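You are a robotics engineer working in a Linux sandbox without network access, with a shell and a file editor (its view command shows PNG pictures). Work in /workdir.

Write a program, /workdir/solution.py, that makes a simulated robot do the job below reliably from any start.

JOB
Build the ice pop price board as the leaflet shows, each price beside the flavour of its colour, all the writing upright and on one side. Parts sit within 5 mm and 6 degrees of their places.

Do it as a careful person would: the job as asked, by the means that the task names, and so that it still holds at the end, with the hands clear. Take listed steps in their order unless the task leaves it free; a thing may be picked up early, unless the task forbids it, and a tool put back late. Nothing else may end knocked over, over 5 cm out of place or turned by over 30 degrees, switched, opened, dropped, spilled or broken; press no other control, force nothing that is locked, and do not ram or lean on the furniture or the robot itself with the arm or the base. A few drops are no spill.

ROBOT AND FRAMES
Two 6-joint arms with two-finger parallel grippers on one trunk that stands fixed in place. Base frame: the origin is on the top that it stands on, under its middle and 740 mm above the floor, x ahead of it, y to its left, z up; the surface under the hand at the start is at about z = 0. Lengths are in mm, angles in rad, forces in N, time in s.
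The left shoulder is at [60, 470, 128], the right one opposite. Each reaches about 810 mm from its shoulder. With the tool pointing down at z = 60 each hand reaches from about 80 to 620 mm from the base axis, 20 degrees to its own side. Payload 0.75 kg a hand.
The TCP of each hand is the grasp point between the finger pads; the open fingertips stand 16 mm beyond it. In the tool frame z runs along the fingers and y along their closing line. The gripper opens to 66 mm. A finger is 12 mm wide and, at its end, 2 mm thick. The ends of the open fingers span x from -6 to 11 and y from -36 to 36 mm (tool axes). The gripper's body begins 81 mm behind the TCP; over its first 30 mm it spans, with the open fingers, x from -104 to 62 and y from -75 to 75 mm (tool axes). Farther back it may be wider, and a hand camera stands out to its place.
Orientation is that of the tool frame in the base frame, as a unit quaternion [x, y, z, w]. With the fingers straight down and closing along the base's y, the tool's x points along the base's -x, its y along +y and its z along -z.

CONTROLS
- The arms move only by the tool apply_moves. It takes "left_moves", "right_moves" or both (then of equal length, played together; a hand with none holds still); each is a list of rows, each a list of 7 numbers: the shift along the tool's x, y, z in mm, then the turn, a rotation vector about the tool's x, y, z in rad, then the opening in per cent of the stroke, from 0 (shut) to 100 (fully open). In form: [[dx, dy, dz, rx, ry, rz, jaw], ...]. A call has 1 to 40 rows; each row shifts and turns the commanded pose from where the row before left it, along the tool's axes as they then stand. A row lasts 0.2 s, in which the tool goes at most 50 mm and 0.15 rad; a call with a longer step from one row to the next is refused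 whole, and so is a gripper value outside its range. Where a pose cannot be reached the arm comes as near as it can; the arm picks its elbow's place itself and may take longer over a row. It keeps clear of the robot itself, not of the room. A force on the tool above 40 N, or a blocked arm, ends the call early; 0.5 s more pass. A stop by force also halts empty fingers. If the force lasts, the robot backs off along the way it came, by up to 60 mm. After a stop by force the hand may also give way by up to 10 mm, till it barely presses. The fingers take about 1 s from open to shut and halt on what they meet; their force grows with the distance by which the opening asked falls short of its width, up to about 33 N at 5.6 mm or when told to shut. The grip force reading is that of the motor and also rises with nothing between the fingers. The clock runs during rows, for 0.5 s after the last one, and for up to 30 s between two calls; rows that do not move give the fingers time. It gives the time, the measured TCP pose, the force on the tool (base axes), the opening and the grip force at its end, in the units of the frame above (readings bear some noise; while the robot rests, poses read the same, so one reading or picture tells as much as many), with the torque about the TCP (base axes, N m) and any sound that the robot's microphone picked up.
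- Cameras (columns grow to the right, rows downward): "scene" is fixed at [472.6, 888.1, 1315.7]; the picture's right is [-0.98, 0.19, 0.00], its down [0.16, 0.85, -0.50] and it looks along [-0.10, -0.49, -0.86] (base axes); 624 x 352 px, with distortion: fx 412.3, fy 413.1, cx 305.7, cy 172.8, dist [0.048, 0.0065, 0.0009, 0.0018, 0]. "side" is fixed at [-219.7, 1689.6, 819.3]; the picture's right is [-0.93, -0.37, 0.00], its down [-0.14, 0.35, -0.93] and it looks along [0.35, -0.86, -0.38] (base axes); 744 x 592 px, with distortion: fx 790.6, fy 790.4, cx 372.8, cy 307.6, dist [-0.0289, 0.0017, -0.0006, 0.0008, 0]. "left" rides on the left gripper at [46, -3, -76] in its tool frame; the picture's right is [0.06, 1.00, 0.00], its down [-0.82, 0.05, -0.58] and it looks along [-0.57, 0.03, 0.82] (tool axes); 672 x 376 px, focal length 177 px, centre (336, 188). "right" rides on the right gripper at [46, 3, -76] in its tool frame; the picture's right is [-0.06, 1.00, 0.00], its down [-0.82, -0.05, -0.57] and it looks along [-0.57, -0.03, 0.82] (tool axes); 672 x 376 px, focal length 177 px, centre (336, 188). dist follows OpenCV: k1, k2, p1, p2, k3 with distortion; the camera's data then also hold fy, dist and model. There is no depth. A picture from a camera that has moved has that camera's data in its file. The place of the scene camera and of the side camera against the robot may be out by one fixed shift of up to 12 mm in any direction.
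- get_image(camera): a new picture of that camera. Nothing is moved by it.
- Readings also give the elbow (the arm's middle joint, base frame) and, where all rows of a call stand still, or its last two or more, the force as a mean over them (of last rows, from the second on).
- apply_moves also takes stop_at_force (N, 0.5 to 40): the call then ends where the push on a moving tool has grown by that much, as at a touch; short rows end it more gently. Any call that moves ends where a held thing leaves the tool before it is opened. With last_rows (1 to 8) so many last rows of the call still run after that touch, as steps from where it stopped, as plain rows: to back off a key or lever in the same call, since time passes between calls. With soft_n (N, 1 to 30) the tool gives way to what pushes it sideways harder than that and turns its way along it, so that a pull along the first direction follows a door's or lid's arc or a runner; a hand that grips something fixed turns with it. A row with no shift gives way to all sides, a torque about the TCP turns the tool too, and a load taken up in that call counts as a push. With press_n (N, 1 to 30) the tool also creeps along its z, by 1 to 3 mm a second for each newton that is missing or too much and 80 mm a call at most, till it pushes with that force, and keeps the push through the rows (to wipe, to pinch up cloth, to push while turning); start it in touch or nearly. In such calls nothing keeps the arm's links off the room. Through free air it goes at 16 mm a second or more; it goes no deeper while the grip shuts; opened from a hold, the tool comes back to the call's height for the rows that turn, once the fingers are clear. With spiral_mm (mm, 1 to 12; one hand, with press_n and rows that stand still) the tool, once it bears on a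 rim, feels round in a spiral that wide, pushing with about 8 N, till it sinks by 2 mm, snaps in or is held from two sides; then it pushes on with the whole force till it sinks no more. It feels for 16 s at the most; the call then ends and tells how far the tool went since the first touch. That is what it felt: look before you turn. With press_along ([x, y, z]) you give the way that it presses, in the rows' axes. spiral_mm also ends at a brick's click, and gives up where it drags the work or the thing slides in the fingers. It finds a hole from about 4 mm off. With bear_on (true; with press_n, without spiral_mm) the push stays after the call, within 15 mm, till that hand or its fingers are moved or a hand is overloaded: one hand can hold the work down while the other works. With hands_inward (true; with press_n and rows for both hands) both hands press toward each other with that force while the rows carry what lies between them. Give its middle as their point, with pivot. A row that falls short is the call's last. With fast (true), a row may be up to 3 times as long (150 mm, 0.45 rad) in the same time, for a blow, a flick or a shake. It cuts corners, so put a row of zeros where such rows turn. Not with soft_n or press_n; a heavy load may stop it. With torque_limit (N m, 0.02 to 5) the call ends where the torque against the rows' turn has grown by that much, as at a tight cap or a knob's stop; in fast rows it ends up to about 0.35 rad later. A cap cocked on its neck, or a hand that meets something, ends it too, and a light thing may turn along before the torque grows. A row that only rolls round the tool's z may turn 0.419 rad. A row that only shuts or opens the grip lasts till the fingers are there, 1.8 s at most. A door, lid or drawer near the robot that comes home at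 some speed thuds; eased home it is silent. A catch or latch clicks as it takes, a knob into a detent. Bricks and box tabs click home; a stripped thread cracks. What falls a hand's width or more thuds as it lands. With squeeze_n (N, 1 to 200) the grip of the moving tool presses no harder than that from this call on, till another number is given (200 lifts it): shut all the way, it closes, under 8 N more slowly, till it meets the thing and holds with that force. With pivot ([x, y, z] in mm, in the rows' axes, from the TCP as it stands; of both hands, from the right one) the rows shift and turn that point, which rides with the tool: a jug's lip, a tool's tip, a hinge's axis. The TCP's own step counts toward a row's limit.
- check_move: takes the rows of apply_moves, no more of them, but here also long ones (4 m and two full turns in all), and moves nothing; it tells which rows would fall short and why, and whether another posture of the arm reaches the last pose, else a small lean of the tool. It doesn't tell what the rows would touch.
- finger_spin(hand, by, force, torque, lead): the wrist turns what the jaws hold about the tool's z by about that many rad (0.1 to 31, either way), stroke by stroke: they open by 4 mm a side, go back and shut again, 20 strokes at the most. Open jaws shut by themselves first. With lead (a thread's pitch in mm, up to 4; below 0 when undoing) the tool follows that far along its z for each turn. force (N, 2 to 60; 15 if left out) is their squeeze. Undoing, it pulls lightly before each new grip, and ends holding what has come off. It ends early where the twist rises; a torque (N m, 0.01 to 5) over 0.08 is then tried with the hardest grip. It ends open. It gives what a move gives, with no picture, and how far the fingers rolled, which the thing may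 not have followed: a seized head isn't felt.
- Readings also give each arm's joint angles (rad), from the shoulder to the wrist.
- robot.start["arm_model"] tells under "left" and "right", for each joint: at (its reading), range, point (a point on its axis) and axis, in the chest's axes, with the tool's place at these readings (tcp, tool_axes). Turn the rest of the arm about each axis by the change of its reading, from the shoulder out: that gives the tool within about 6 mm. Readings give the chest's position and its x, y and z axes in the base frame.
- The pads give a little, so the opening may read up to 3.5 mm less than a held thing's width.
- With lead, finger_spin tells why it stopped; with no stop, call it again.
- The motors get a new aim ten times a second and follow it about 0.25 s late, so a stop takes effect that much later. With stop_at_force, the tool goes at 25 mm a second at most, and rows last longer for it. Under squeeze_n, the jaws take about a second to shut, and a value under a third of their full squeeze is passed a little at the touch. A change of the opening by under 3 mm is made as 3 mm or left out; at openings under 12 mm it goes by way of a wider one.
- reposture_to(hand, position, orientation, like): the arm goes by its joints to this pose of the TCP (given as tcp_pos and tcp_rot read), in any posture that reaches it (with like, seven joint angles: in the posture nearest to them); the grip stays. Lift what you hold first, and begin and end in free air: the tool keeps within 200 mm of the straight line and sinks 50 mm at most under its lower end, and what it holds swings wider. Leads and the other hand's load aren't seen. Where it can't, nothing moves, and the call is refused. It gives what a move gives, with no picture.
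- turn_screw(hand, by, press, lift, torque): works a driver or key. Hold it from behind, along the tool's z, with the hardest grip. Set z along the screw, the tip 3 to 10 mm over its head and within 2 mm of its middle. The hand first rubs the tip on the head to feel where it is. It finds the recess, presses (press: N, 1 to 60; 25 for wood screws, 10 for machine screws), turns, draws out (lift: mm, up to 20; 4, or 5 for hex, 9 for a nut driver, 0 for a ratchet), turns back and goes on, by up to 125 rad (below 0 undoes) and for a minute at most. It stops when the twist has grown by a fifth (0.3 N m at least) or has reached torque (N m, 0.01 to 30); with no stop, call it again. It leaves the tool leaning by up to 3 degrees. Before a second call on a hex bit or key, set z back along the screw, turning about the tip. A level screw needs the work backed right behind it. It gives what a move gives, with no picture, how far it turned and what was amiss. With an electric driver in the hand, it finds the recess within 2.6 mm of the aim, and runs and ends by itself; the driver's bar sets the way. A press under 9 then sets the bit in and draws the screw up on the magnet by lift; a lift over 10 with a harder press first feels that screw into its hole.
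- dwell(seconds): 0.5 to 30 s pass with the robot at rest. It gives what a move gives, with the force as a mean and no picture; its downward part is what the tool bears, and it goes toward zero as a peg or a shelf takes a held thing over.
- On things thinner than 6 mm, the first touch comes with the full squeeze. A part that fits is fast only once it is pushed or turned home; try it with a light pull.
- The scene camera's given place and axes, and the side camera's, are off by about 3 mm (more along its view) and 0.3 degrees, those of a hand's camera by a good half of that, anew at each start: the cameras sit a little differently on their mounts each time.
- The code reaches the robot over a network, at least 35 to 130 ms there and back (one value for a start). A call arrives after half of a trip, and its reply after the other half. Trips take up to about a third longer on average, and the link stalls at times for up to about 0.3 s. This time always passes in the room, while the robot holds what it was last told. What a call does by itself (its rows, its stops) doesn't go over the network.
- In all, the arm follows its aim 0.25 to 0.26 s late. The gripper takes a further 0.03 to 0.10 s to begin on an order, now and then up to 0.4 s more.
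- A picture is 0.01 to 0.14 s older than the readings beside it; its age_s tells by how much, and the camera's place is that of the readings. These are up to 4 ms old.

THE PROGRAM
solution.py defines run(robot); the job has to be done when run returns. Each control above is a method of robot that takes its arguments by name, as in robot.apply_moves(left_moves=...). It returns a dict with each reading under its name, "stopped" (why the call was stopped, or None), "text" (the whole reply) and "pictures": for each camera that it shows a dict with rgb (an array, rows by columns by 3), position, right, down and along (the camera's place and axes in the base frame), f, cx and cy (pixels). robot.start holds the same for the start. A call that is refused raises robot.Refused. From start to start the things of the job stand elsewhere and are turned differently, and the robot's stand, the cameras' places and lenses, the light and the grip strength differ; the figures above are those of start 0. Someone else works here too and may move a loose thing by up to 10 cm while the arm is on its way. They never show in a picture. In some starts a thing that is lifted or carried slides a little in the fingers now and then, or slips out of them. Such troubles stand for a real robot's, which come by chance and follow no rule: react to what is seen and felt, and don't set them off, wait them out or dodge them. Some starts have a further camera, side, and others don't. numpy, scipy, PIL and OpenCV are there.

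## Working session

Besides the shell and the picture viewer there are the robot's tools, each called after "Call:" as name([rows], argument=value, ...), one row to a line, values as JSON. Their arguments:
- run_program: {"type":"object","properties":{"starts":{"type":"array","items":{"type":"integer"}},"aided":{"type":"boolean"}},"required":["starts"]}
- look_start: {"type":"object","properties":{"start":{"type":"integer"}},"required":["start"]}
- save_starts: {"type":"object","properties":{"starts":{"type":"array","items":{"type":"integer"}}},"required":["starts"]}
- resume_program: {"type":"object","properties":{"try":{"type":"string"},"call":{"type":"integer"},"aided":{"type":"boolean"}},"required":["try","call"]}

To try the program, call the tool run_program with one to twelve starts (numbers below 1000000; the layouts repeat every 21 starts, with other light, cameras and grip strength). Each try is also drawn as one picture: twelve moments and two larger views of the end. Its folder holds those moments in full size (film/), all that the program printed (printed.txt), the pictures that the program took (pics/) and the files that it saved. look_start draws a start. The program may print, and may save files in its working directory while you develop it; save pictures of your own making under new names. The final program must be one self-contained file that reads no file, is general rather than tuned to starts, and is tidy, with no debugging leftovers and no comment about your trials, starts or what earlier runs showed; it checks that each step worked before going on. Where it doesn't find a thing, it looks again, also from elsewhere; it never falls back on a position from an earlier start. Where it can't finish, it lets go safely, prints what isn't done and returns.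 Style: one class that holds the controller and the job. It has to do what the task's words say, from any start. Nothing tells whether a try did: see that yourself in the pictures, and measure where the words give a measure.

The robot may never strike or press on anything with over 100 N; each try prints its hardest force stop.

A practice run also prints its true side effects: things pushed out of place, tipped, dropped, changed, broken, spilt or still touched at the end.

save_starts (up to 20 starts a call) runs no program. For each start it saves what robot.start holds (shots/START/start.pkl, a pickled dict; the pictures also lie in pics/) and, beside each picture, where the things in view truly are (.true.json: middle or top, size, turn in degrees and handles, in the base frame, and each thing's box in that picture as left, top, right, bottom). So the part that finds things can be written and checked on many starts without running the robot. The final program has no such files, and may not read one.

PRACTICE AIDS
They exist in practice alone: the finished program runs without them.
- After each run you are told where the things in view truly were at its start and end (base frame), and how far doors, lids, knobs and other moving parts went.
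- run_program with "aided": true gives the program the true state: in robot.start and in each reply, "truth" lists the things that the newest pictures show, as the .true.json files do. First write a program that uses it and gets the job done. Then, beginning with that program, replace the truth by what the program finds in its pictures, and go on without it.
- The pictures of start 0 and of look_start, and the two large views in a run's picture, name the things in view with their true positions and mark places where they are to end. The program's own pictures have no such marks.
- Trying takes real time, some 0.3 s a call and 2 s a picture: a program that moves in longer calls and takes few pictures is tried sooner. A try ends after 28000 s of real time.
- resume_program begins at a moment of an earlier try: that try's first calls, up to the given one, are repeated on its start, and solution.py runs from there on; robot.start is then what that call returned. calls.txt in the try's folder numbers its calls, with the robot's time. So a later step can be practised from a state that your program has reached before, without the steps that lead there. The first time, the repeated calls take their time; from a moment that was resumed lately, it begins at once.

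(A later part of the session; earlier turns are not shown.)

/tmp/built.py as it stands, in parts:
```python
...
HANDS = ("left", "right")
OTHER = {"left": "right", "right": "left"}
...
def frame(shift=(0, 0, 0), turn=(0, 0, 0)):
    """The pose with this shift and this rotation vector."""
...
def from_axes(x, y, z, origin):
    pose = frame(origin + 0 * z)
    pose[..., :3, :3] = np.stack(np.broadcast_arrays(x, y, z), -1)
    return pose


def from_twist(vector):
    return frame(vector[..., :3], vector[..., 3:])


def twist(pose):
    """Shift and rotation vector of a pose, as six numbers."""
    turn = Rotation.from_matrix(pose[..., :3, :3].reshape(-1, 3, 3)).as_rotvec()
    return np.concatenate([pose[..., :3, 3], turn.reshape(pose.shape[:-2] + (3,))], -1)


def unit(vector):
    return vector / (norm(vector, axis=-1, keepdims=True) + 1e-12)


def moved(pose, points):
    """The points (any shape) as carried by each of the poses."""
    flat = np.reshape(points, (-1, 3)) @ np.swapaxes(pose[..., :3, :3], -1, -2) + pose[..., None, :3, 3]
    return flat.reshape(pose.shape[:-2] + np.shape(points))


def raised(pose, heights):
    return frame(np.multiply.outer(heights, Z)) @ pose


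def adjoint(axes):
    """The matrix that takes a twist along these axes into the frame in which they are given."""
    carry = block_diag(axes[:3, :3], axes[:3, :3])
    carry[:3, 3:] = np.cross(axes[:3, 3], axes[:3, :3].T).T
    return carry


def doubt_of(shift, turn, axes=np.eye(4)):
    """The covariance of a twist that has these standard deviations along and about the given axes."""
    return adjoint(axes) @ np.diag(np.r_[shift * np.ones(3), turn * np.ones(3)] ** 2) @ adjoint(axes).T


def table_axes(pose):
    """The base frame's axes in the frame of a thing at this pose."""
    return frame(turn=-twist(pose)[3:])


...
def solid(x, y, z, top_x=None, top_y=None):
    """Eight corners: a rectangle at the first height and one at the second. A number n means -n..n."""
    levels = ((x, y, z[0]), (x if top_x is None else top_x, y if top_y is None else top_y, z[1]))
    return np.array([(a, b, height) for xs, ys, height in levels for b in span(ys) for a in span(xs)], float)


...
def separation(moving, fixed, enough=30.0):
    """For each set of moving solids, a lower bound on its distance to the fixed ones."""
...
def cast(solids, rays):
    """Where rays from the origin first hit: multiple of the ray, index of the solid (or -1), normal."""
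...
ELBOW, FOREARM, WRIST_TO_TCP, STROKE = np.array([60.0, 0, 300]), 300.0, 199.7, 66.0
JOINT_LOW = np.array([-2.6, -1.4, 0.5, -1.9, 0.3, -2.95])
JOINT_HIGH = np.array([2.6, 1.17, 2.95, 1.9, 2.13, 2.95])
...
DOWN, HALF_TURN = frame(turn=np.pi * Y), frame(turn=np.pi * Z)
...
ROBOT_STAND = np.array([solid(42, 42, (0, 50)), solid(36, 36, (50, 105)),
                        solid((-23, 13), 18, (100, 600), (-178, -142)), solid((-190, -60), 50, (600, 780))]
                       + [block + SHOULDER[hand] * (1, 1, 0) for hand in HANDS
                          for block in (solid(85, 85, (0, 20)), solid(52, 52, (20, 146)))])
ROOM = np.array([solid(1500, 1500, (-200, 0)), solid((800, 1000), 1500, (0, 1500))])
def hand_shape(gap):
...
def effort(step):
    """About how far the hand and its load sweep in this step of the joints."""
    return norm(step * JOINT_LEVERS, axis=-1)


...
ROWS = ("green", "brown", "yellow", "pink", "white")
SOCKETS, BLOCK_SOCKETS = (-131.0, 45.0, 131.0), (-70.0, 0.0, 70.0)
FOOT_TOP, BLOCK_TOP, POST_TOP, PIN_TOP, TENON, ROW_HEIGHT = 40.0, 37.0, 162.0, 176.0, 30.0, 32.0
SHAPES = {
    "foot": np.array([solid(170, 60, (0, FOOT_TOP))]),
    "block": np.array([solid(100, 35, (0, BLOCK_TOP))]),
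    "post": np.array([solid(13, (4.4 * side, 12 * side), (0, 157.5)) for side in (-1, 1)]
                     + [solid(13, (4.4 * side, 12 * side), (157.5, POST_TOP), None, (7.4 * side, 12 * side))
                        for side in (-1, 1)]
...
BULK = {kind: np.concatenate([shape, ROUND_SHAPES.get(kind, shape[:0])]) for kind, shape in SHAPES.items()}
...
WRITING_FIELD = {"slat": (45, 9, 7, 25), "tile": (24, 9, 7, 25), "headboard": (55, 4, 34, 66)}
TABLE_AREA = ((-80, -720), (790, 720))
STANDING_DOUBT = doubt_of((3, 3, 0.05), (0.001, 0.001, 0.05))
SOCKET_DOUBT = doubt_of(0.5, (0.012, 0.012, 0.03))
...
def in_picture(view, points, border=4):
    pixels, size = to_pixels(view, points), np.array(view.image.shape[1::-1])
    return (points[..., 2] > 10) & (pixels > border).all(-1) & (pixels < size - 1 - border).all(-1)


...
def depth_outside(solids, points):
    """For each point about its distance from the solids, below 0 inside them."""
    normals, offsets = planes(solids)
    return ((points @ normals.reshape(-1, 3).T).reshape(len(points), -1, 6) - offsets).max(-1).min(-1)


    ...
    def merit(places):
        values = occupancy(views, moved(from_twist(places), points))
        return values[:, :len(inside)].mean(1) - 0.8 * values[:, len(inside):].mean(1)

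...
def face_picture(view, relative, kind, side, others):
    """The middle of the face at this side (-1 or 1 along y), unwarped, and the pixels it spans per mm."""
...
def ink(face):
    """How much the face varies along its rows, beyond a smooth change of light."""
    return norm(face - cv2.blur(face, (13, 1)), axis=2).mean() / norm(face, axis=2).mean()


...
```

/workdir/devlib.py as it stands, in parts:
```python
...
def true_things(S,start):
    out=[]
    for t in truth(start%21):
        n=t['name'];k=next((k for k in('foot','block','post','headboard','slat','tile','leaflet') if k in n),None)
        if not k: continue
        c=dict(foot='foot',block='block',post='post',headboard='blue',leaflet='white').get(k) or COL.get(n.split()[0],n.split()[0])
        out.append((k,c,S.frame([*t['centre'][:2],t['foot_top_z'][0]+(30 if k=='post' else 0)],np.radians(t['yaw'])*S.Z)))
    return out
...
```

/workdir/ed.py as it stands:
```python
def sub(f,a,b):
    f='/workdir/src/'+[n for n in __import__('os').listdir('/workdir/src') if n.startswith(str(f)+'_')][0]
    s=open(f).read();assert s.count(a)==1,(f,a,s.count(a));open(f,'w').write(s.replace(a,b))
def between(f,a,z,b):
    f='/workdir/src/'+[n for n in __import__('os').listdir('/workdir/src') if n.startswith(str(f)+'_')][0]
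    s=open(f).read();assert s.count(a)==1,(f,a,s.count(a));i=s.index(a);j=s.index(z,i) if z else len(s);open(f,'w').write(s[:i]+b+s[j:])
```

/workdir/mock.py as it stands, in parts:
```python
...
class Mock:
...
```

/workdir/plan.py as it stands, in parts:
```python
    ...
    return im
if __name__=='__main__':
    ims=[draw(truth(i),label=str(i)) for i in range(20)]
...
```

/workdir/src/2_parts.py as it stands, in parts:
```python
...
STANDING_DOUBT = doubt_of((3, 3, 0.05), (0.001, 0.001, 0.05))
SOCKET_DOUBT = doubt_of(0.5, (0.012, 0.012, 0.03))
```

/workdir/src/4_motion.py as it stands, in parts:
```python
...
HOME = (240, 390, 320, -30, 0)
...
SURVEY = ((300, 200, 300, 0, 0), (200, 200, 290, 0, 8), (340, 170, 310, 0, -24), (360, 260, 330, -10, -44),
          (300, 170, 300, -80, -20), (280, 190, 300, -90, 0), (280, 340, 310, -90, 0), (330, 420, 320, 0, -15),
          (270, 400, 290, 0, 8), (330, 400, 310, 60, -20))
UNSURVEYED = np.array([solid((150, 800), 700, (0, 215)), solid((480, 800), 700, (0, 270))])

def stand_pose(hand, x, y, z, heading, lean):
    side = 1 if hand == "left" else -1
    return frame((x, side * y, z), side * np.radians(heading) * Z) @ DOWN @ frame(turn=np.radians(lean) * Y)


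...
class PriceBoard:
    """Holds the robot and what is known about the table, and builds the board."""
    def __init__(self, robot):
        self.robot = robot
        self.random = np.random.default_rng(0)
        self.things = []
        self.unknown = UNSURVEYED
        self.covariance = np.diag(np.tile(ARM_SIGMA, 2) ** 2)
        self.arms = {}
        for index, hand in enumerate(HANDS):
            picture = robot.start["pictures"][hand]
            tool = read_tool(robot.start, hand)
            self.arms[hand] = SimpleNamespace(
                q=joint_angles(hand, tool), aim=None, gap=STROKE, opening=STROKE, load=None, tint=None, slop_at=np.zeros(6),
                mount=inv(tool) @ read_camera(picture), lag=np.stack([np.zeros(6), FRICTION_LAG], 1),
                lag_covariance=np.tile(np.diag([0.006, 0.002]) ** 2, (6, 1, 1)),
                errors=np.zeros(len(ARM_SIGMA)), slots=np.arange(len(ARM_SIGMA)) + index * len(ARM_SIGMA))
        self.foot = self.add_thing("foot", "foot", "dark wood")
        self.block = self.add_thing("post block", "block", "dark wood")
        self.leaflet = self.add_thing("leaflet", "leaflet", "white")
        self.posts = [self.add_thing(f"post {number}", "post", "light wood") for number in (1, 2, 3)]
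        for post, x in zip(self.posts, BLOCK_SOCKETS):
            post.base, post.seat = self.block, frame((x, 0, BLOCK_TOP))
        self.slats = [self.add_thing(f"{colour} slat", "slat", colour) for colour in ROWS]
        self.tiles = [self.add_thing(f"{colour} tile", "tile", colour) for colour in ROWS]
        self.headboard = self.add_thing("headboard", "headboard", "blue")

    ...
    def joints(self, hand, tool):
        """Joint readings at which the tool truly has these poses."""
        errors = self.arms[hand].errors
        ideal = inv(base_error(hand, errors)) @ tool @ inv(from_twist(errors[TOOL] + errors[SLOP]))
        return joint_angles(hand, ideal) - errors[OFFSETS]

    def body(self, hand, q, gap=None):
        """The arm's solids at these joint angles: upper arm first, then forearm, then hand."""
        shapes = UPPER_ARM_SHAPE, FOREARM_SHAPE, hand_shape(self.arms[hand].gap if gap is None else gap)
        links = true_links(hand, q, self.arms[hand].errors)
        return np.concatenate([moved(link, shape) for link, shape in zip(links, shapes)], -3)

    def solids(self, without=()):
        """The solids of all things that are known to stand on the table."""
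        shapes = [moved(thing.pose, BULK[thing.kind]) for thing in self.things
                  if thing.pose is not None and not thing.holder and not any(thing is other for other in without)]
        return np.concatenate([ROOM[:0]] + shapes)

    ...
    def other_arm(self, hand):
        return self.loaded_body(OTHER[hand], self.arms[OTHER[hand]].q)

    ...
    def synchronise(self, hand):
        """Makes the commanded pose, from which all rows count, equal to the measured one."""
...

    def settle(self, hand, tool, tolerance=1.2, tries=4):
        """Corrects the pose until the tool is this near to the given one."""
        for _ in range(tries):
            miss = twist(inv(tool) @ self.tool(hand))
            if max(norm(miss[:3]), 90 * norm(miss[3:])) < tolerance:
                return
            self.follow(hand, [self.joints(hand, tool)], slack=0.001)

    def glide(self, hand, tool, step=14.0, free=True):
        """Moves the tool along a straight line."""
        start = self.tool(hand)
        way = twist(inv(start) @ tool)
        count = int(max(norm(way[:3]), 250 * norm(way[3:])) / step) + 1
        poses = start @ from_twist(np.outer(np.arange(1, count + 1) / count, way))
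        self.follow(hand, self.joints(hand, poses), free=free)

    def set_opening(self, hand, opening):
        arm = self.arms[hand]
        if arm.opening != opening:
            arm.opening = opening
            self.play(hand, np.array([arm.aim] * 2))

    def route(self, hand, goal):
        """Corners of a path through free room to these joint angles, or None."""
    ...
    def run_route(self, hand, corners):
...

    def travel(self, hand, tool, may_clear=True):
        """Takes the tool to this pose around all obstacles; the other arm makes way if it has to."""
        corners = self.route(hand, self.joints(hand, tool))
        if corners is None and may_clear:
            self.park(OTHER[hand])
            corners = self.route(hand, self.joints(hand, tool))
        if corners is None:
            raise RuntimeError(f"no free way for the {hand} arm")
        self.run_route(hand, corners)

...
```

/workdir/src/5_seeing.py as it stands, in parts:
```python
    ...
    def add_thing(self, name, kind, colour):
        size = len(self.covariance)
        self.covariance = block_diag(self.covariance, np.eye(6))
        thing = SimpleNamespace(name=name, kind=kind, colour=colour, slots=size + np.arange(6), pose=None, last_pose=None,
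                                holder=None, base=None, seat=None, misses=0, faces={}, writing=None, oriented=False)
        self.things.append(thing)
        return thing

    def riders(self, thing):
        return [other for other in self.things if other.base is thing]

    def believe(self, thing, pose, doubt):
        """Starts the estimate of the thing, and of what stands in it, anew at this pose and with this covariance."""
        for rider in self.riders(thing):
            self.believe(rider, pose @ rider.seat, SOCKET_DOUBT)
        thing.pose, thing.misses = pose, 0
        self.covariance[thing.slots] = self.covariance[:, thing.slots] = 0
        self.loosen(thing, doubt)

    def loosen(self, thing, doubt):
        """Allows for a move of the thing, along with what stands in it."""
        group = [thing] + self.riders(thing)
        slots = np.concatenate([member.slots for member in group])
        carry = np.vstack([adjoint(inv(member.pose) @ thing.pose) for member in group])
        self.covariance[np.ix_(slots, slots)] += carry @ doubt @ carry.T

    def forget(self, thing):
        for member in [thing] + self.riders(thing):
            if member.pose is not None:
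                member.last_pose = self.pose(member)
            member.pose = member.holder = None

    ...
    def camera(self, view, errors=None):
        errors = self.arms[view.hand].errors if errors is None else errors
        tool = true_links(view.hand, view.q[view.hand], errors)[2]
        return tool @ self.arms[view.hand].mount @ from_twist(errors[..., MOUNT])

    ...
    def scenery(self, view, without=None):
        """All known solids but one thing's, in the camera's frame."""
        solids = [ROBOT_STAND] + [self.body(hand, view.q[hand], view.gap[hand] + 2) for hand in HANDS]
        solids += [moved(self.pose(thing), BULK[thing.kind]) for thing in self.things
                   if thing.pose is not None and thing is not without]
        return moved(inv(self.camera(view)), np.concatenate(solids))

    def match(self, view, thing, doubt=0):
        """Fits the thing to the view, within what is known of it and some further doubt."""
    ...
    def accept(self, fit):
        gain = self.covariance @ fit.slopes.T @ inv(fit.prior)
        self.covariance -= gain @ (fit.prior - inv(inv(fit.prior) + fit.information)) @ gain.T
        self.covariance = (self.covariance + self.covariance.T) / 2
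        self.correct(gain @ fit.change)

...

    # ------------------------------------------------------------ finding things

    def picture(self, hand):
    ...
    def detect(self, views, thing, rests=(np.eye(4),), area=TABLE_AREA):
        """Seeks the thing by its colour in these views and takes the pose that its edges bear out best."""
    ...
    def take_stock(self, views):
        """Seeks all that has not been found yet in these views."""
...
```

```bash
cd /workdir && python - <<'E'
from ed import *
sub(2,'''SOCKET_DOUBT = doubt_of(0.5, (0.012, 0.012, 0.03))
''','''SOCKET_DOUBT = doubt_of(0.7, (0.015, 0.015, 0.03))
# Height of the grasp, its shifts along the part, its tilts in degrees, and the part's width between the fingers.
GRIPS = {"slat": (22, (0, -22, 22, -44, 44), (0, 12, 24, 36, 48), 18), "tile": (22, (0, -11, 11), (0, 12, 24, 36, 48), 18),
         "post": (138, (0,), (0, 15, 30, 45, 60, 75, 90), 24), "headboard": (50, (0, -25, 25), (0, 12, 24, 36, 48), 8)}
# How far above its place a part is first touched as it comes down, for those that the hand takes all the way.
ENTRY = {"post": TENON, "headboard": PIN_TOP - POST_TOP}


def grasps(kind):
    """The ways to hold a part: the tool's pose in the part's frame, the opening before and after, the awkwardness."""
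    height, shifts, tilts, width = GRIPS[kind]
    return [SimpleNamespace(tool=frame((shift, 0, height), np.radians(tilt) * Y) @ DOWN @ roll, width=width,
                            opening=width + spare, cost=(tilt / 24) ** 2 + abs(shift) / 30 + (spare < 12) * 1.5)
            for shift in shifts for tilt in sorted({*tilts, *(-tilt for tilt in tilts)})
            for roll in (np.eye(4), HALF_TURN) for spare in (16, 9)]


def marks(kind):
    """The corners of the box round a thing."""
    low, high = SHAPES[kind].min((0, 1)), SHAPES[kind].max((0, 1))
    return solid(*zip(low + 1, high - 1))
''')
sub(4,'''(330, 400, 310, 60, -20))''','''(330, 400, 310, 60, -20), (190, 270, 290, -125, 0))''')
sub(4,'''

def stand_pose''','''
# What is kept clear of later, for the sake of low things that may have been moved or are no part of the job.
CLUTTER = np.array([solid((-80, 800), 750, (0, 40)), solid((630, 800), 750, (0, 80))])
LIFT = 100.0


def stand_pose''')
sub(4,'load=None, tint=None,','load=None, grasp=None, tint=None,')
sub(4,'''        self.things = []
''','''        self.things, self.survey = [], []
''')
E
cat > src/6_looking.py <<'E'
    # ------------------------------------------------------------ looking

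    def observe(self, hand):
        """Takes a picture and fits to it what it should show nearby, the surest things first."""
        view = self.picture(hand)
        view.confirmed = {}
        eye = self.camera(view)[:3, 3]
        near = [thing for thing in self.things if thing.pose is not None and thing is not self.leaflet
                and norm(self.pose(thing)[:3, 3] - eye) < (600 if thing is self.foot else 420)]
        for thing in sorted(near, key=lambda thing: self.covariance[thing.slots[:3], thing.slots[:3]].sum()):
            fit = self.match(view, thing)
            if fit and fit.good:
                self.accept(fit)
                view.confirmed[thing.name], thing.misses = fit, 0
                self.read_faces(view, thing)
            elif fit and fit.size > 15 and fit.support < 0.4:
                thing.misses += 1
        return view

    def read_faces(self, view, thing):
        """Keeps the sharpest picture so far of each face that may bear writing."""
        for side in (-1, 1) if thing.kind in WRITING_FIELD else ():
            relative = inv(self.camera(view)) @ self.pose(thing)
            face, sharpness = face_picture(view, relative, thing.kind, side, self.scenery(view, thing))
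            if sharpness > thing.faces.get(side, (0.22, None))[0]:
                thing.faces[side] = sharpness, face

    def vantages(self, hand, points, subjects, facing, distance, keep_off):
        """Free poses of the tool from which its camera sees these points, best first, each with its merit. The
        subjects hide nothing; facing is the side to look from (one or more directions) or None."""
        arm, count, middle = self.arms[hand], 2500, points.mean(0)
        heading, lean, roll, right, down, reach = self.random.uniform(
            (-np.pi, -1.2, -0.5, -0.6, -0.6, 0.9), (np.pi, 0.7, 0.5, 0.6, 0.1, 2), (count, 6)).T[..., None]
        cameras = frame(middle, heading * Z) @ DOWN @ frame(turn=lean * Y) @ frame(turn=roll * X) @ arm.mount
        cameras[:, :3, 3] = middle
        cameras = cameras @ frame(-unit(right * X + down * Y + Z) * reach * distance)
        q = self.joints(hand, cameras @ inv(arm.mount))
        keep = ((q > JOINT_LOW + 0.08) & (q < JOINT_HIGH - 0.08)).all(1) & (cameras[:, 2, 3] > 110)
        if not keep.any():
            return []
        cameras, q, reach = cameras[keep], q[keep], reach[keep, 0]
        eyes, seen = cameras[:, :3, 3], moved(inv(cameras), points)
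        visible = (abs(seen[..., :2]) < seen[..., 2:] * (1.6, 0.95)).all(2)
        visible &= cast(moved(inv(arm.mount), hand_shape(arm.gap + 2)), seen.reshape(-1, 3))[0].reshape(visible.shape) > 1
        screens = np.concatenate([self.solids(subjects), ROBOT_STAND, self.body(OTHER[hand], self.arms[OTHER[hand]].q)])
        for index, point in enumerate(points):
            visible[:, index] &= cast(screens - point, eyes - point)[0] > 1
        frontal = 1 if facing is None else (unit(eyes - middle) @ np.atleast_2d(facing).T).max(1).clip(0, 0.8) / 0.8
        merits = visible.mean(1) ** 2 * frontal / reach / (1 + effort(q - arm.q) / 5000)
        best = np.argsort(-merits)[:150]
        obstacles = np.concatenate([self.obstacles(), self.unknown, self.other_arm(hand), keep_off])
        best = best[(self.room(hand, q[best], obstacles) > 24) & (merits[best] > 0.08)]
        return [(merits[index], hand, q[index]) for index in best[:4]]

    def face_toward(self, points, subjects=(), facing=None, distance=150, hands=None, keep_off=ROOM):
        """Takes an empty hand to where its camera sees these points well. Gives that hand, or None."""
        hands = hands or [hand for hand in HANDS if self.arms[hand].load is None]
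        options = [option for hand in hands for option in self.vantages(hand, points, subjects, facing, distance, keep_off)]
        for _, hand, q in sorted(options, key=lambda option: -option[0]):
            corners = self.route(hand, q)
            if corners is not None:
                self.run_route(hand, corners)
                return hand
        return None

    def look_at(self, points, subjects=(), facing=None, distance=150):
        """A view of these points, or None if no camera gets there even with the arms out of each other's way."""
        hand = self.face_toward(points, subjects, facing, distance)
        if hand is None:
            self.park_all()
            hand = self.face_toward(points, subjects, facing, distance)
        return hand and self.observe(hand)

    def examine(self, thing, facing=None, tries=2):
        """Whether a close look, or a second one, shows the thing where it is believed to be."""
        for _ in range(tries):
            points = moved(self.pose(thing), marks(thing.kind))
            view = self.look_at(points, [thing], facing, max(150, 0.7 * norm(np.ptp(points, axis=0))))
            if view and thing.name in view.confirmed:
                return True
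        return False

    # ------------------------------------------------------------ finding things

    def survey_table(self):
        """Looks over the whole table with both hands, and seeks all that has not been found."""
        self.park_all()
        self.survey = []
        for hand in HANDS:
            self.set_opening(hand, STROKE)
            for spot in SURVEY:
                tool = frame(self.random.normal(size=3) * (4, 4, 0)) @ stand_pose(hand, *spot)
                corners = self.route(hand, self.joints(hand, tool))
                if corners is not None:
                    self.run_route(hand, corners)
                    self.survey.append(self.picture(hand))
            self.park(hand)
        self.take_stock(self.survey)
        if self.foot.pose is not None and self.block.pose is not None and self.leaflet.pose is not None:
            self.unknown = CLUTTER

    def blind_spots(self, views):
        """Places on the table, those first that these views show worst."""
        (near, right), (far, left) = TABLE_AREA
        spots = np.mgrid[near + 40:far - 40:60, right + 60:left:60, 20:21].reshape(3, -1).T
        spots = spots[depth_outside(self.obstacles(), spots) > 15]
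        cover = norm(spots - 300 * X, axis=1) / 600
        for view in views:
            points = moved(inv(self.camera(view)), spots)
            shown = in_picture(view, points, 25) & (cast(self.scenery(view), points)[0] > 1)
            cover += shown * (300 / norm(points, axis=1)) ** 2
        return spots[np.argsort(cover)]

    def seek(self, thing):
        """Finds a thing that isn't where it was thought to be: round its last place, then all over the table."""
        self.forget(thing)
        thing.faces, thing.oriented, views = {}, False, []
        rests = RESTS[thing.kind] if thing.last_pose is not None else RESTS[thing.kind][:1]

        def found(views, area=TABLE_AREA):
            if views and self.detect(views, thing, rests, area) and self.examine(thing):
                return True
            for member in [thing] + self.riders(thing):
                member.pose = None
            return False

        if thing.last_pose is not None:
            middle = thing.last_pose[:3, 3] * (1, 1, 0) + 20 * Z
            ring = middle + solid(70, 70, (0, 0))[:4]
            for side in (X, -X, Y, -Y):
                hand = self.face_toward(ring, facing=unit(side + 1.5 * Z), distance=240)
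                views += [self.observe(hand)] if hand else []
            if found(views, (middle[:2] - 220, middle[:2] + 220)):
                return
            self.survey_table()
            if thing.pose is not None and self.examine(thing):
                return
            self.forget(thing)
        views += self.survey
        tried = np.full((1, 3), np.inf)
        for _ in range(5):
            for _ in range(2):
                spots = self.blind_spots(views)
                spot = spots[(norm(spots[:, None] - tried, axis=2).min(1) > 100).argmax()]
                tried = np.vstack([tried, spot])
                views += filter(None, [self.look_at(spot + solid(40, 40, (0, 0))[:4], distance=240)])
            if found(views):
                self.survey = views
                return
        raise RuntimeError(f"the {thing.name} is nowhere to be seen")

    def locate(self, thing):
        """Makes sure of where the thing is."""
        if thing.pose is not None:
            self.loosen(thing, doubt_of((1.5, 1.5, 0), (0, 0, 0.015), table_axes(thing.pose)))
        if thing.pose is None or not self.examine(thing):
            self.seek(thing)

    def turn_frame(self, thing, turn):
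        """Renames the thing's axes by a half turn that leaves its shape as it is."""
        carry = adjoint(inv(turn))
        thing.pose = thing.pose @ turn
        self.covariance[thing.slots] = carry @ self.covariance[thing.slots]
        self.covariance[:, thing.slots] = self.covariance[:, thing.slots] @ carry.T

    def orient(self, thing):
        """Looks at the faces until it is clear which one bears the writing, and makes that the front."""
        def inks():
            return {side: ink(face) for side, (sharpness, face) in thing.faces.items() if sharpness > 0.3}

        for _ in range(4):
            sharp = [side for side in inks() if thing.faces[side][0] > 0.45]
            if any(inks()[side] > 0.08 for side in sharp) or len(sharp) == 2:
                break
            sides = [side for side in (-1, 1) if side not in sharp]
            sides = [side for side in sides if inks().get(side, 0) > 0.055] or sides
            length, depth, low, high = WRITING_FIELD[thing.kind]
            field = moved(self.pose(thing), solid(length, 0, (low, high)))
            if not self.look_at(field, [thing], np.outer(sides, self.pose(thing)[:3, 1])) and len(sides) == 1:
                self.look_at(field, [thing], -sides[0] * self.pose(thing)[:3, 1])
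        if not inks():
            raise RuntimeError(f"the faces of the {thing.name} can't be seen")
        front = max((-1, 1), key=lambda side: inks().get(side, 0.055))
        if front == 1:
            self.turn_frame(thing, HALF_TURN)
            thing.faces = {-side: face for side, face in thing.faces.items()}
        thing.oriented = True

E
cat > src/7_handling.py <<'E'
    # ------------------------------------------------------------ planning grasps

    def strain(self, hand, tools, heights, obstacles, openings):
        """For each of these tool poses, how hard it is to come straight down to it; infinite where it can't be done."""
        q = self.joints(hand, frame(np.outer(heights, Z))[:, None] @ tools)
        spare = np.minimum(q - JOINT_LOW, JOINT_HIGH - q).min((0, 2))
        costs = np.where(spare > 0.04, np.maximum(0.35 - spare, 0) * 8, np.inf)
        for opening in set(openings) if obstacles is not None else ():
            some = np.isfinite(costs) & (openings == opening)
            if some.any():
                room = self.room(hand, q[:, some].reshape(-1, 6), obstacles, opening).reshape(len(heights), -1).min(0)
                costs[some] += np.where(room > 2.5, np.maximum(8 - room, 0) * 0.4, np.inf)
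        return costs

    def pick_strain(self, hand, thing, pose, options):
        tools = pose @ np.array([grasp.tool for grasp in options])
        return self.strain(hand, tools, (0, 15, 35, 60, LIFT), self.obstacles([thing]),
                           np.array([grasp.opening for grasp in options]))

    def place_strain(self, hand, thing, options):
        release, entry = self.levels(thing)
        tools = self.goal(thing) @ np.array([grasp.tool for grasp in options])
        return self.strain(hand, tools, (release, (release + entry) / 2, entry, entry + 45), self.obstacles([thing]),
                           np.array([grasp.opening for grasp in options]))

    def plan(self, thing):
        """Hand, grasp and cost for taking the thing to its place in one go."""
        options = grasps(thing.kind)
        awkward = np.array([grasp.cost for grasp in options])
        costs = np.array([awkward + self.pick_strain(hand, thing, thing.pose, options) + self.place_strain(hand, thing, options)
                          for hand in HANDS])
        side, index = np.unravel_index(costs.argmin(), costs.shape)
        return HANDS[side], options[index], costs.min()

    def plan_relay(self, thing, held=None):
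        """Hand, grasp, a pose on the table and cost for taking the thing to its place by way of that pose. A thing
        that is held stays in the given grasp."""
        def cheapest(options, costs):
            return [(options[index], costs[index]) for index in np.argsort(costs)[:16] if np.isfinite(costs[index])]

        options = grasps(thing.kind)
        awkward = np.array([grasp.cost for grasp in options])
        first = ({thing.holder: [(held, 0)]} if held else
                 {hand: cheapest(options, awkward + self.pick_strain(hand, thing, thing.pose, options)) for hand in HANDS})
        second = {hand: cheapest(options, awkward + self.place_strain(hand, thing, options)) for hand in HANDS}
        spots = self.random.uniform((40, -450, 0, 0, 0, -np.pi), (560, 450, 0, 0, 0, np.pi), (2500, 6))
        poses = from_twist(spots)
        poses = poses[separation(moved(poses, BULK[thing.kind]), self.obstacles([thing])[1:]) > 22][:400]

        def best(choices, obstacles, poses):
            entries = [(hand, grasp, cost) for hand in choices for grasp, cost in choices[hand]]
            costs = np.array([cost + self.strain(hand, poses @ grasp.tool, (0, 35, LIFT), obstacles, np.full(len(poses), grasp.opening))
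                              for hand, grasp, cost in entries] + [np.full(len(poses), np.inf)])
            return costs.min(0), [(entries + [(None, None, 0)])[index] for index in costs.argmin(0)]

        poses = poses[np.argsort(best(first, None, poses)[0] + best(second, None, poses)[0])[:40]]
        (setting, choices), (taking, _) = (best(leg, self.obstacles([thing]), poses) for leg in (first, second))
        index = (setting + taking).argmin()
        return *choices[index][:2], poses[index], (setting + taking)[index]

    # ------------------------------------------------------------ taking and setting down

    def check_loads(self, stopped):
        for hand, arm in self.arms.items():
            if arm.load and (arm.gap < arm.grasp.width - 4.5 or ("left the tool" in stopped and hand in stopped)):
                thing, arm.load = arm.load, None
                self.forget(thing)
                raise RuntimeError(f"the {thing.name} has slipped out of the {hand} hand")

    def tool_for(self, thing, pose):
        """The pose of the tool that puts the held thing at this pose."""
        return pose @ inv(thing.pose)

    def rise(self, hand, height):
        """Moves the tool straight up, as far as the arm reaches."""
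        tools = raised(self.tool(hand), np.linspace(0, height, 11))
        q = self.joints(hand, tools)
        self.glide(hand, tools[max(0, np.cumprod(((q > JOINT_LOW - 0.1) & (q < JOINT_HIGH + 0.03)).all(1)).sum() - 1)], free=False)

    def pick(self, hand, thing, grasp):
        arm = self.arms[hand]
        self.set_opening(hand, grasp.opening)
        self.travel(hand, raised(thing.pose @ grasp.tool, LIFT), keep_off=self.body(hand, self.joints(hand, thing.pose @ grasp.tool)))
        for height in (LIFT, 60):
            if height < LIFT:
                self.glide(hand, raised(thing.pose @ grasp.tool, height))
            self.loosen(thing, doubt_of((0.7, 0.7, 0), (0, 0, 0.01), table_axes(thing.pose)))
            confirmed = thing.name in self.observe(hand).confirmed
            if thing.misses:
                break
        if not confirmed:
            thing.misses += 1
            raise RuntimeError(f"the {thing.name} isn't where it was")
        self.glide(hand, raised(thing.pose @ grasp.tool, 32))
        self.settle(hand, raised(thing.pose @ grasp.tool, 32), 1.8, 3)
        self.glide(hand, thing.pose @ grasp.tool, free=False)
        self.settle(hand, thing.pose @ grasp.tool, 2.5, 1, free=False)
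        self.set_opening(hand, 0)
        if not grasp.width - 4 < arm.gap < grasp.width + 3:
            thing.misses += 1
            self.set_opening(hand, max(grasp.opening, min(arm.gap + 8, STROKE)))
            raise RuntimeError(f"the fingers didn't close on the {thing.name} as they should")

        # The fingers centre the thing and line it up with their pads.
        tool = grasp.tool @ from_twist(twist(inv(thing.pose @ grasp.tool) @ self.tool(hand)) * (1, 0, 1, 0, 1, 0))
        thing.holder, thing.base, arm.load, arm.grasp = hand, None, thing, grasp
        self.believe(thing, inv(tool), doubt_of((1.5, 0.3, 1.5), (0.008, 0.03, 0.008), tool))
        self.rise(hand, LIFT)

    def check_grip(self, thing, observer=None):
        """Measures how the thing lies in the fingers, in which it may have slid."""
        for doubt in (1, 3):
            self.loosen(thing, doubt_of(np.array([1.5, 0.05, 1.5]) * doubt, np.array([0.002, 0.03, 0.002]) * doubt, inv(thing.pose)))
            hands = [hand for hand in (observer, thing.holder) if hand]
            thing.misses = 0
            if any([thing.name in self.observe(hand).confirmed for hand in hands]) and not thing.misses:
                return
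        if thing.misses >= len(hands):
            raise RuntimeError(f"the {thing.name} doesn't show in the hand as it should")

    def let_go(self, thing, pose, doubt):
        """Opens the hand and lifts it off the thing, which is then expected at this pose."""
        hand, arm = thing.holder, self.arms[thing.holder]
        thing.holder = arm.load = None
        self.believe(thing, pose, doubt)
        self.set_opening(hand, arm.grasp.opening)
        self.rise(hand, max(60, self.solids([])[..., 2].max() * (thing.base is not None) + 45 - self.tool(hand)[2, 3]))

    def set_down(self, thing, pose):
        hand = thing.holder
        tool = self.tool_for(thing, pose)
        self.travel(hand, raised(tool, LIFT), keep_off=self.body(hand, self.joints(hand, tool)))
        self.glide(hand, raised(tool, 45))
        self.check_grip(thing)
        tool = self.tool_for(thing, pose)
        self.glide(hand, raised(tool, 8))
        self.settle(hand, raised(tool, 8), 2, 2)
        self.glide(hand, raised(tool, -1), free=False)
        self.let_go(thing, pose, STANDING_DOUBT)
        self.rise(hand, LIFT - 60)

    def fetch(self, thing):
        """Gets the thing into a hand, held so that it can be put in its place; by way of the table if need be."""
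        for _ in range(3):
            if thing.kind in WRITING_FIELD and not thing.oriented:
                self.orient(thing)
            hand, grasp, cost = self.plan(thing)
            if cost > 7 and thing.kind != "post":
                other_hand, other_grasp, spot, other_cost = self.plan_relay(thing)
                if other_cost + 4 < cost:
                    self.pick(other_hand, thing, other_grasp)
                    self.set_down(thing, spot)
                    self.locate(thing)
                    continue
            if np.isfinite(cost):
                self.pick(hand, thing, grasp)
                return
        raise RuntimeError(f"no grasp takes the {thing.name} to its place")

E
cat > src/8_job.py <<'E'
    # ------------------------------------------------------------ the board

    def seat_of(self, thing):
        """The thing's place in the frame of the foot."""
        if thing.kind == "post":
            return frame((SOCKETS[self.posts.index(thing)], 0, FOOT_TOP))
        if thing.kind == "headboard":
            return frame((0, 0, FOOT_TOP + POST_TOP))
        middle = np.mean(SOCKETS[:2] if thing.kind == "slat" else SOCKETS[1:])
        return frame((middle, 0, FOOT_TOP + ROW_HEIGHT * ROWS.index(thing.colour)))

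    def levels(self, thing):
        """Heights above its place: the highest at which the thing may be let go, and that of the first touch."""
        if thing.kind in ENTRY:
            return 0, ENTRY[thing.kind]
        below = ROW_HEIGHT * ROWS.index(thing.colour)
        return max(0, POST_TOP - 34 - below), PIN_TOP - below

    def goal(self, thing, height=0):
        """The thing's pose at this height above its place, lined up with the posts that take it."""
        pose = raised(self.foot.pose @ self.seat_of(thing), height)
        if thing.kind == "post":
            return pose
        posts = {"slat": self.posts[:2], "tile": self.posts[1:], "headboard": self.posts[::2]}[thing.kind]
        level = min(self.seat_of(thing)[2, 3] - FOOT_TOP + height, POST_TOP)
        first, last = (moved(post.pose, level * Z) for post in posts)
        along = unit((last - first) * (1, 1, 0))
        return from_axes(along, np.cross(Z, along), Z, np.r_[(first + last)[:2] / 2, pose[2, 3]])

    def height(self, thing):
        """How far the thing is above its place."""
        return self.pose(thing)[2, 3] - self.goal(thing)[2, 3]

    def insert(self, thing):
        hand, grasp = thing.holder, self.arms[thing.holder].grasp
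        release, entry = self.levels(thing)

        def tool(height):
            return self.tool_for(thing, self.goal(thing, height))

        deepest = self.body(hand, self.joints(hand, tool(release)))
        self.travel(hand, tool(entry + 40), keep_off=deepest)
        low = marks(thing.kind)[:4]
        points = np.vstack([moved(self.goal(thing, height), low) for height in (entry - 10, entry + 20)])
        subjects = [thing, self.foot] + [post for post in self.posts if post.base is self.foot]
        self.set_opening(OTHER[hand], STROKE)
        observer = self.face_toward(points, subjects, np.outer((-1, 1), self.foot.pose[:3, 1]),
                                    max(140, 0.75 * np.ptp(low)), [OTHER[hand]], deepest)
        self.loosen(self.foot, doubt_of((0.5, 0.5, 0), (0, 0, 0.003)))
        self.check_grip(thing, observer)
        for _ in range(4):
            self.glide(hand, tool(entry + 6))
            self.check_grip(thing, observer)
            self.settle(hand, tool(entry + 5), 1.0, 5)
            depth = release if thing.kind in ENTRY else entry - 26
            self.glide(hand, tool(depth), step=8, free=False)
            self.check_grip(thing, observer)
            if self.height(thing) < depth + 6:
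                break
            self.glide(hand, tool(entry + 12), free=False)
        else:
            raise RuntimeError(f"the {thing.name} doesn't go in")
        if thing.kind in ENTRY:
            self.glide(hand, tool(-6), free=False)
        else:
            heights = np.arange(0, release + 1, 4)
            tools = np.array([tool(height) for height in heights])
            room = self.room(hand, self.joints(hand, tools), np.concatenate([self.obstacles(), self.other_arm(hand)]), grasp.opening)
            blocked = heights[room < 5]
            self.glide(hand, tool(min(blocked.max() + 4, release) if len(blocked) else 0), free=False)
        thing.base, thing.seat = self.foot, self.seat_of(thing)
        self.let_go(thing, self.goal(thing), SOCKET_DOUBT + doubt_of((0.5, 0.5, 1.5), 0))

    def is_seated(self, thing):
        miss = twist(inv(self.foot.pose @ self.seat_of(thing)) @ thing.pose)
        return norm(miss[:3]) < 4 and norm(miss[3:]) < np.radians(5)

    def withdraw(self):
        """Lifts both hands clear of what is on the table."""
        for hand, arm in self.arms.items():
            for _ in range(5):
                if self.room(hand, arm.q[None], np.concatenate([self.obstacles(), CLUTTER]))[0] < 15:
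                    self.rise(hand, 30)

    def install(self, thing):
        for _ in range(3):
            try:
                if not thing.holder:
                    if thing.pose is None or thing.misses:
                        self.locate(thing)
                    if thing.base is self.foot and self.is_seated(thing):
                        return True
                    self.fetch(thing)
                self.insert(thing)
                if self.examine(thing, np.outer((-1, 1), self.foot.pose[:3, 1])) and self.is_seated(thing):
                    return True
                raise RuntimeError(f"the {thing.name} isn't seated")
            except RuntimeError as trouble:
                print(trouble)
                self.withdraw()
        return False

    def assign_posts(self):
        """Orders the posts so that each is within easy reach of the hand that serves its socket."""
        if (self.posts[2].pose[:3, 3] - self.posts[0].pose[:3, 3]) @ self.foot.pose[:3, 0] < 0:
            self.posts.reverse()

    def build(self):
        for hand in HANDS:
            self.synchronise(hand)
        self.survey_table()
        pieces = [piece for row in zip(self.slats, self.tiles) for piece in row]
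        for thing in pieces + [self.headboard]:
            self.locate(thing)
            self.orient(thing)
        self.assign_posts()
        for thing in self.posts + pieces + [self.headboard]:
            if not self.install(thing):
                print("not done from the", thing.name, "on")
                break
        self.park_all()


def run(robot):
    PriceBoard(robot).build()
E
python - <<'E'
from ed import *
sub(2,'''def grasps(kind):''','''# The poses in which a thing may come to rest on the table.
RESTS = {kind: [np.eye(4)] for kind in SHAPES}
RESTS["slat"] = RESTS["tile"] = [np.eye(4), frame(9 * Z, -np.pi / 2 * X)]
RESTS["post"] = [frame(12 * Z, np.pi / 2 * X), frame(13 * Z, np.pi / 2 * Y)]


def grasps(kind):''')
sub(2,'ENTRY = {"post": TENON, "headboard": PIN_TOP - POST_TOP}\n\n\n','ENTRY = {"post": TENON, "headboard": PIN_TOP - POST_TOP}\n')
between(4,'    def travel(self',None,'''    def travel(self, hand, tool, keep_off=ROOM[:0]):
        """Takes the tool to this pose around all obstacles. The other arm makes way if it has to, or if it is
        near the given solids."""
        goal = self.joints(hand, tool)
        crowded = len(keep_off) and separation(keep_off[None], self.other_arm(hand))[0] < 25
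        corners = None if crowded else self.route(hand, goal)
        if corners is None:
            self.park(OTHER[hand])
            corners = self.route(hand, goal)
        if corners is None:
            raise RuntimeError(f"no free way for the {hand} arm")
        self.run_route(hand, corners)

    def park(self, hand):
        home = self.joints(hand, stand_pose(hand, *HOME))
        corners = self.route(hand, home) if effort(home - self.arms[hand].q) > 30 else None
        if corners is not None:
            self.run_route(hand, corners)

    def park_all(self):
        for hand in HANDS + HANDS[:1]:
            self.park(hand)

''')
sub(4,'''tolerance=1.2, tries=4):''','''tolerance, tries, free=True):''')
sub(4,'slack=0.001)','slack=0.001, free=free)')
sub(5,'''        thing = SimpleNamespace(name=name, kind=kind, colour=colour, slots=size + np.arange(6), pose=None, last_pose=None,
                                holder=None, base=None, seat=None, misses=0, faces={}, writing=None, oriented=False)
''','''        thing = SimpleNamespace(name=name, kind=kind, colour=colour, slots=size + np.arange(6), pose=None, last_pose=None,
                                holder=None, base=None, seat=None, misses=0, faces={}, writing=None, oriented=False)
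''')
sub(5,'    # ------------------------------------------------------------ finding things','    # ------------------------------------------------------------ detecting things')
E
cat > p1.py <<'E'
# planning on the true layouts
from devlib import *
from mock import Mock
import sys,time
S=build()
def world(st):
    b=S.PriceBoard(Mock(S,st));b.unknown=S.CLUTTER;T=true_things(S,st);posts=[P for k,c,P in T if k=='post']
    posts.sort(key=lambda P:-P[1,3])
    for t in b.things:
        c=[P for k,c,P in T if k==t.kind and (k not in('slat','tile') or c==t.colour)]
        if t.kind=='post':t.pose=posts[b.posts.index(t)]
        elif c:t.pose=c[0]
    if b.block.pose is None:b.block.pose=S.raised(posts[1],-37)
    return b
if __name__=='__main__':
  for st in map(int,sys.argv[1:]):
    b=world(st);b.assign_posts();out=[];t0=time.time()
    for t in b.posts+[p for r in zip(b.slats,b.tiles) for p in r]+[b.headboard]:
        h,g,c=b.plan(t);s='%s%.0f'%(h[0],c)
        if c>7 and t.kind!='post':
            h,g,P,c=b.plan_relay(t);s+='/%s%.0f'%((h or'-')[0],c)
        out.append(s);t.pose=b.foot.pose@b.seat_of(t);t.base=b.foot
    print(st,'%.0fs'%(time.time()-t0),*out)
E
export OMP_NUM_THREADS=1 OPENBLAS_NUM_THREADS=1; (python p1.py $(seq 0 9) > /tmp/a.txt 2>&1 & python p1.py $(seq 10 19) > /tmp/b.txt 2>&1; wait); cut -c1-300 /tmp/a.txt /tmp/b.txt
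```

```text
0 2s l2 l4 r12 l1 r3 l1 linf/r6 l1 r4 l1 r3 l1 r4 r4
1 1s linf linf r4 l2 r2 l1 r1 l1 r1 l1 r1 l1 r1 r2
2 1s linf r6 r2 l1 r3 l1 r3 l2 r3 l1 r3 l1 r3 r4
3 4s r4 linf linf l7/l4 r6 linf/l4 r7 r1 linf/r5 linf/l3 l3 linf/l3 r5 linf/r2
4 2s l4 l6 r6 l1 r3 l1 r2 l1 linf/-inf l2 r3 l1 r2 linf/r1
5 1s r7 r2 r0 r2 r1 l3 r1 l3 r1 l3 r2 l3 r1 r1
6 2s l5 linf r12 r2 r1 l3 r3 l3 r1 linf/l4 r1 l3 r1 r1
7 2s linf linf linf l3 r5 l4 linf/r5 l3 l3 l3 l5 l3 linf/r3 r2
8 2s l7 linf r4 r2 r1 l2 r1 l4 r1 l2 linf/r5 l2 r1 linf/-inf
9 2s l0 l1 l3 l5 r3 r8/r6 r3 l2 r3 l1 r3 l1 r3 r6
10 2s l0 l2 r2 l1 r1 l1 r1 l1 r1 l1 r1 l1 r7/r3 r5
11 3s r2 r5 linf r3 r1 linf/l2 r2 linf/l2 r1 linf/l2 r1 linf/l2 r1 r2
12 3s r4 linf linf r3 r6 linf/-inf r3 linf/l3 r3 linf/l3 r3 linf/l3 r3 r0
13 1s l4 r5 r2 l3 r1 l2 r1 l2 r1 l2 r1 l3 r3 r1
14 3s r2 linf linf r5 r6 l8/l3 linf/r4 linf/l3 r4 l6 r4 linf/l3 r4 r1
15 3s r5 linf linf linf/l3 r2 linf/l3 r3 linf/l3 r3 linf/l3 r2 linf/l3 r2 r0
16 2s l8 r6 r5 l4 r1 l4 r1 r3 linf/r6 linf/l4 r1 l4 r1 r0
17 2s r4 r0 r0 r2 r1 l5 r2 l5 r1 linf/l4 r3 l5 r2 r0
18 3s r6 linf linf l3 r4 l3 r5 l3 linf/r3 linf/l4 r4 l3 r5 linf/r1
19 4s linf linf linf linf/l3 r5 l8/l3 r4 linf/l3 r4 l8/l3 r4 linf/l3 linf/r5 r4
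```

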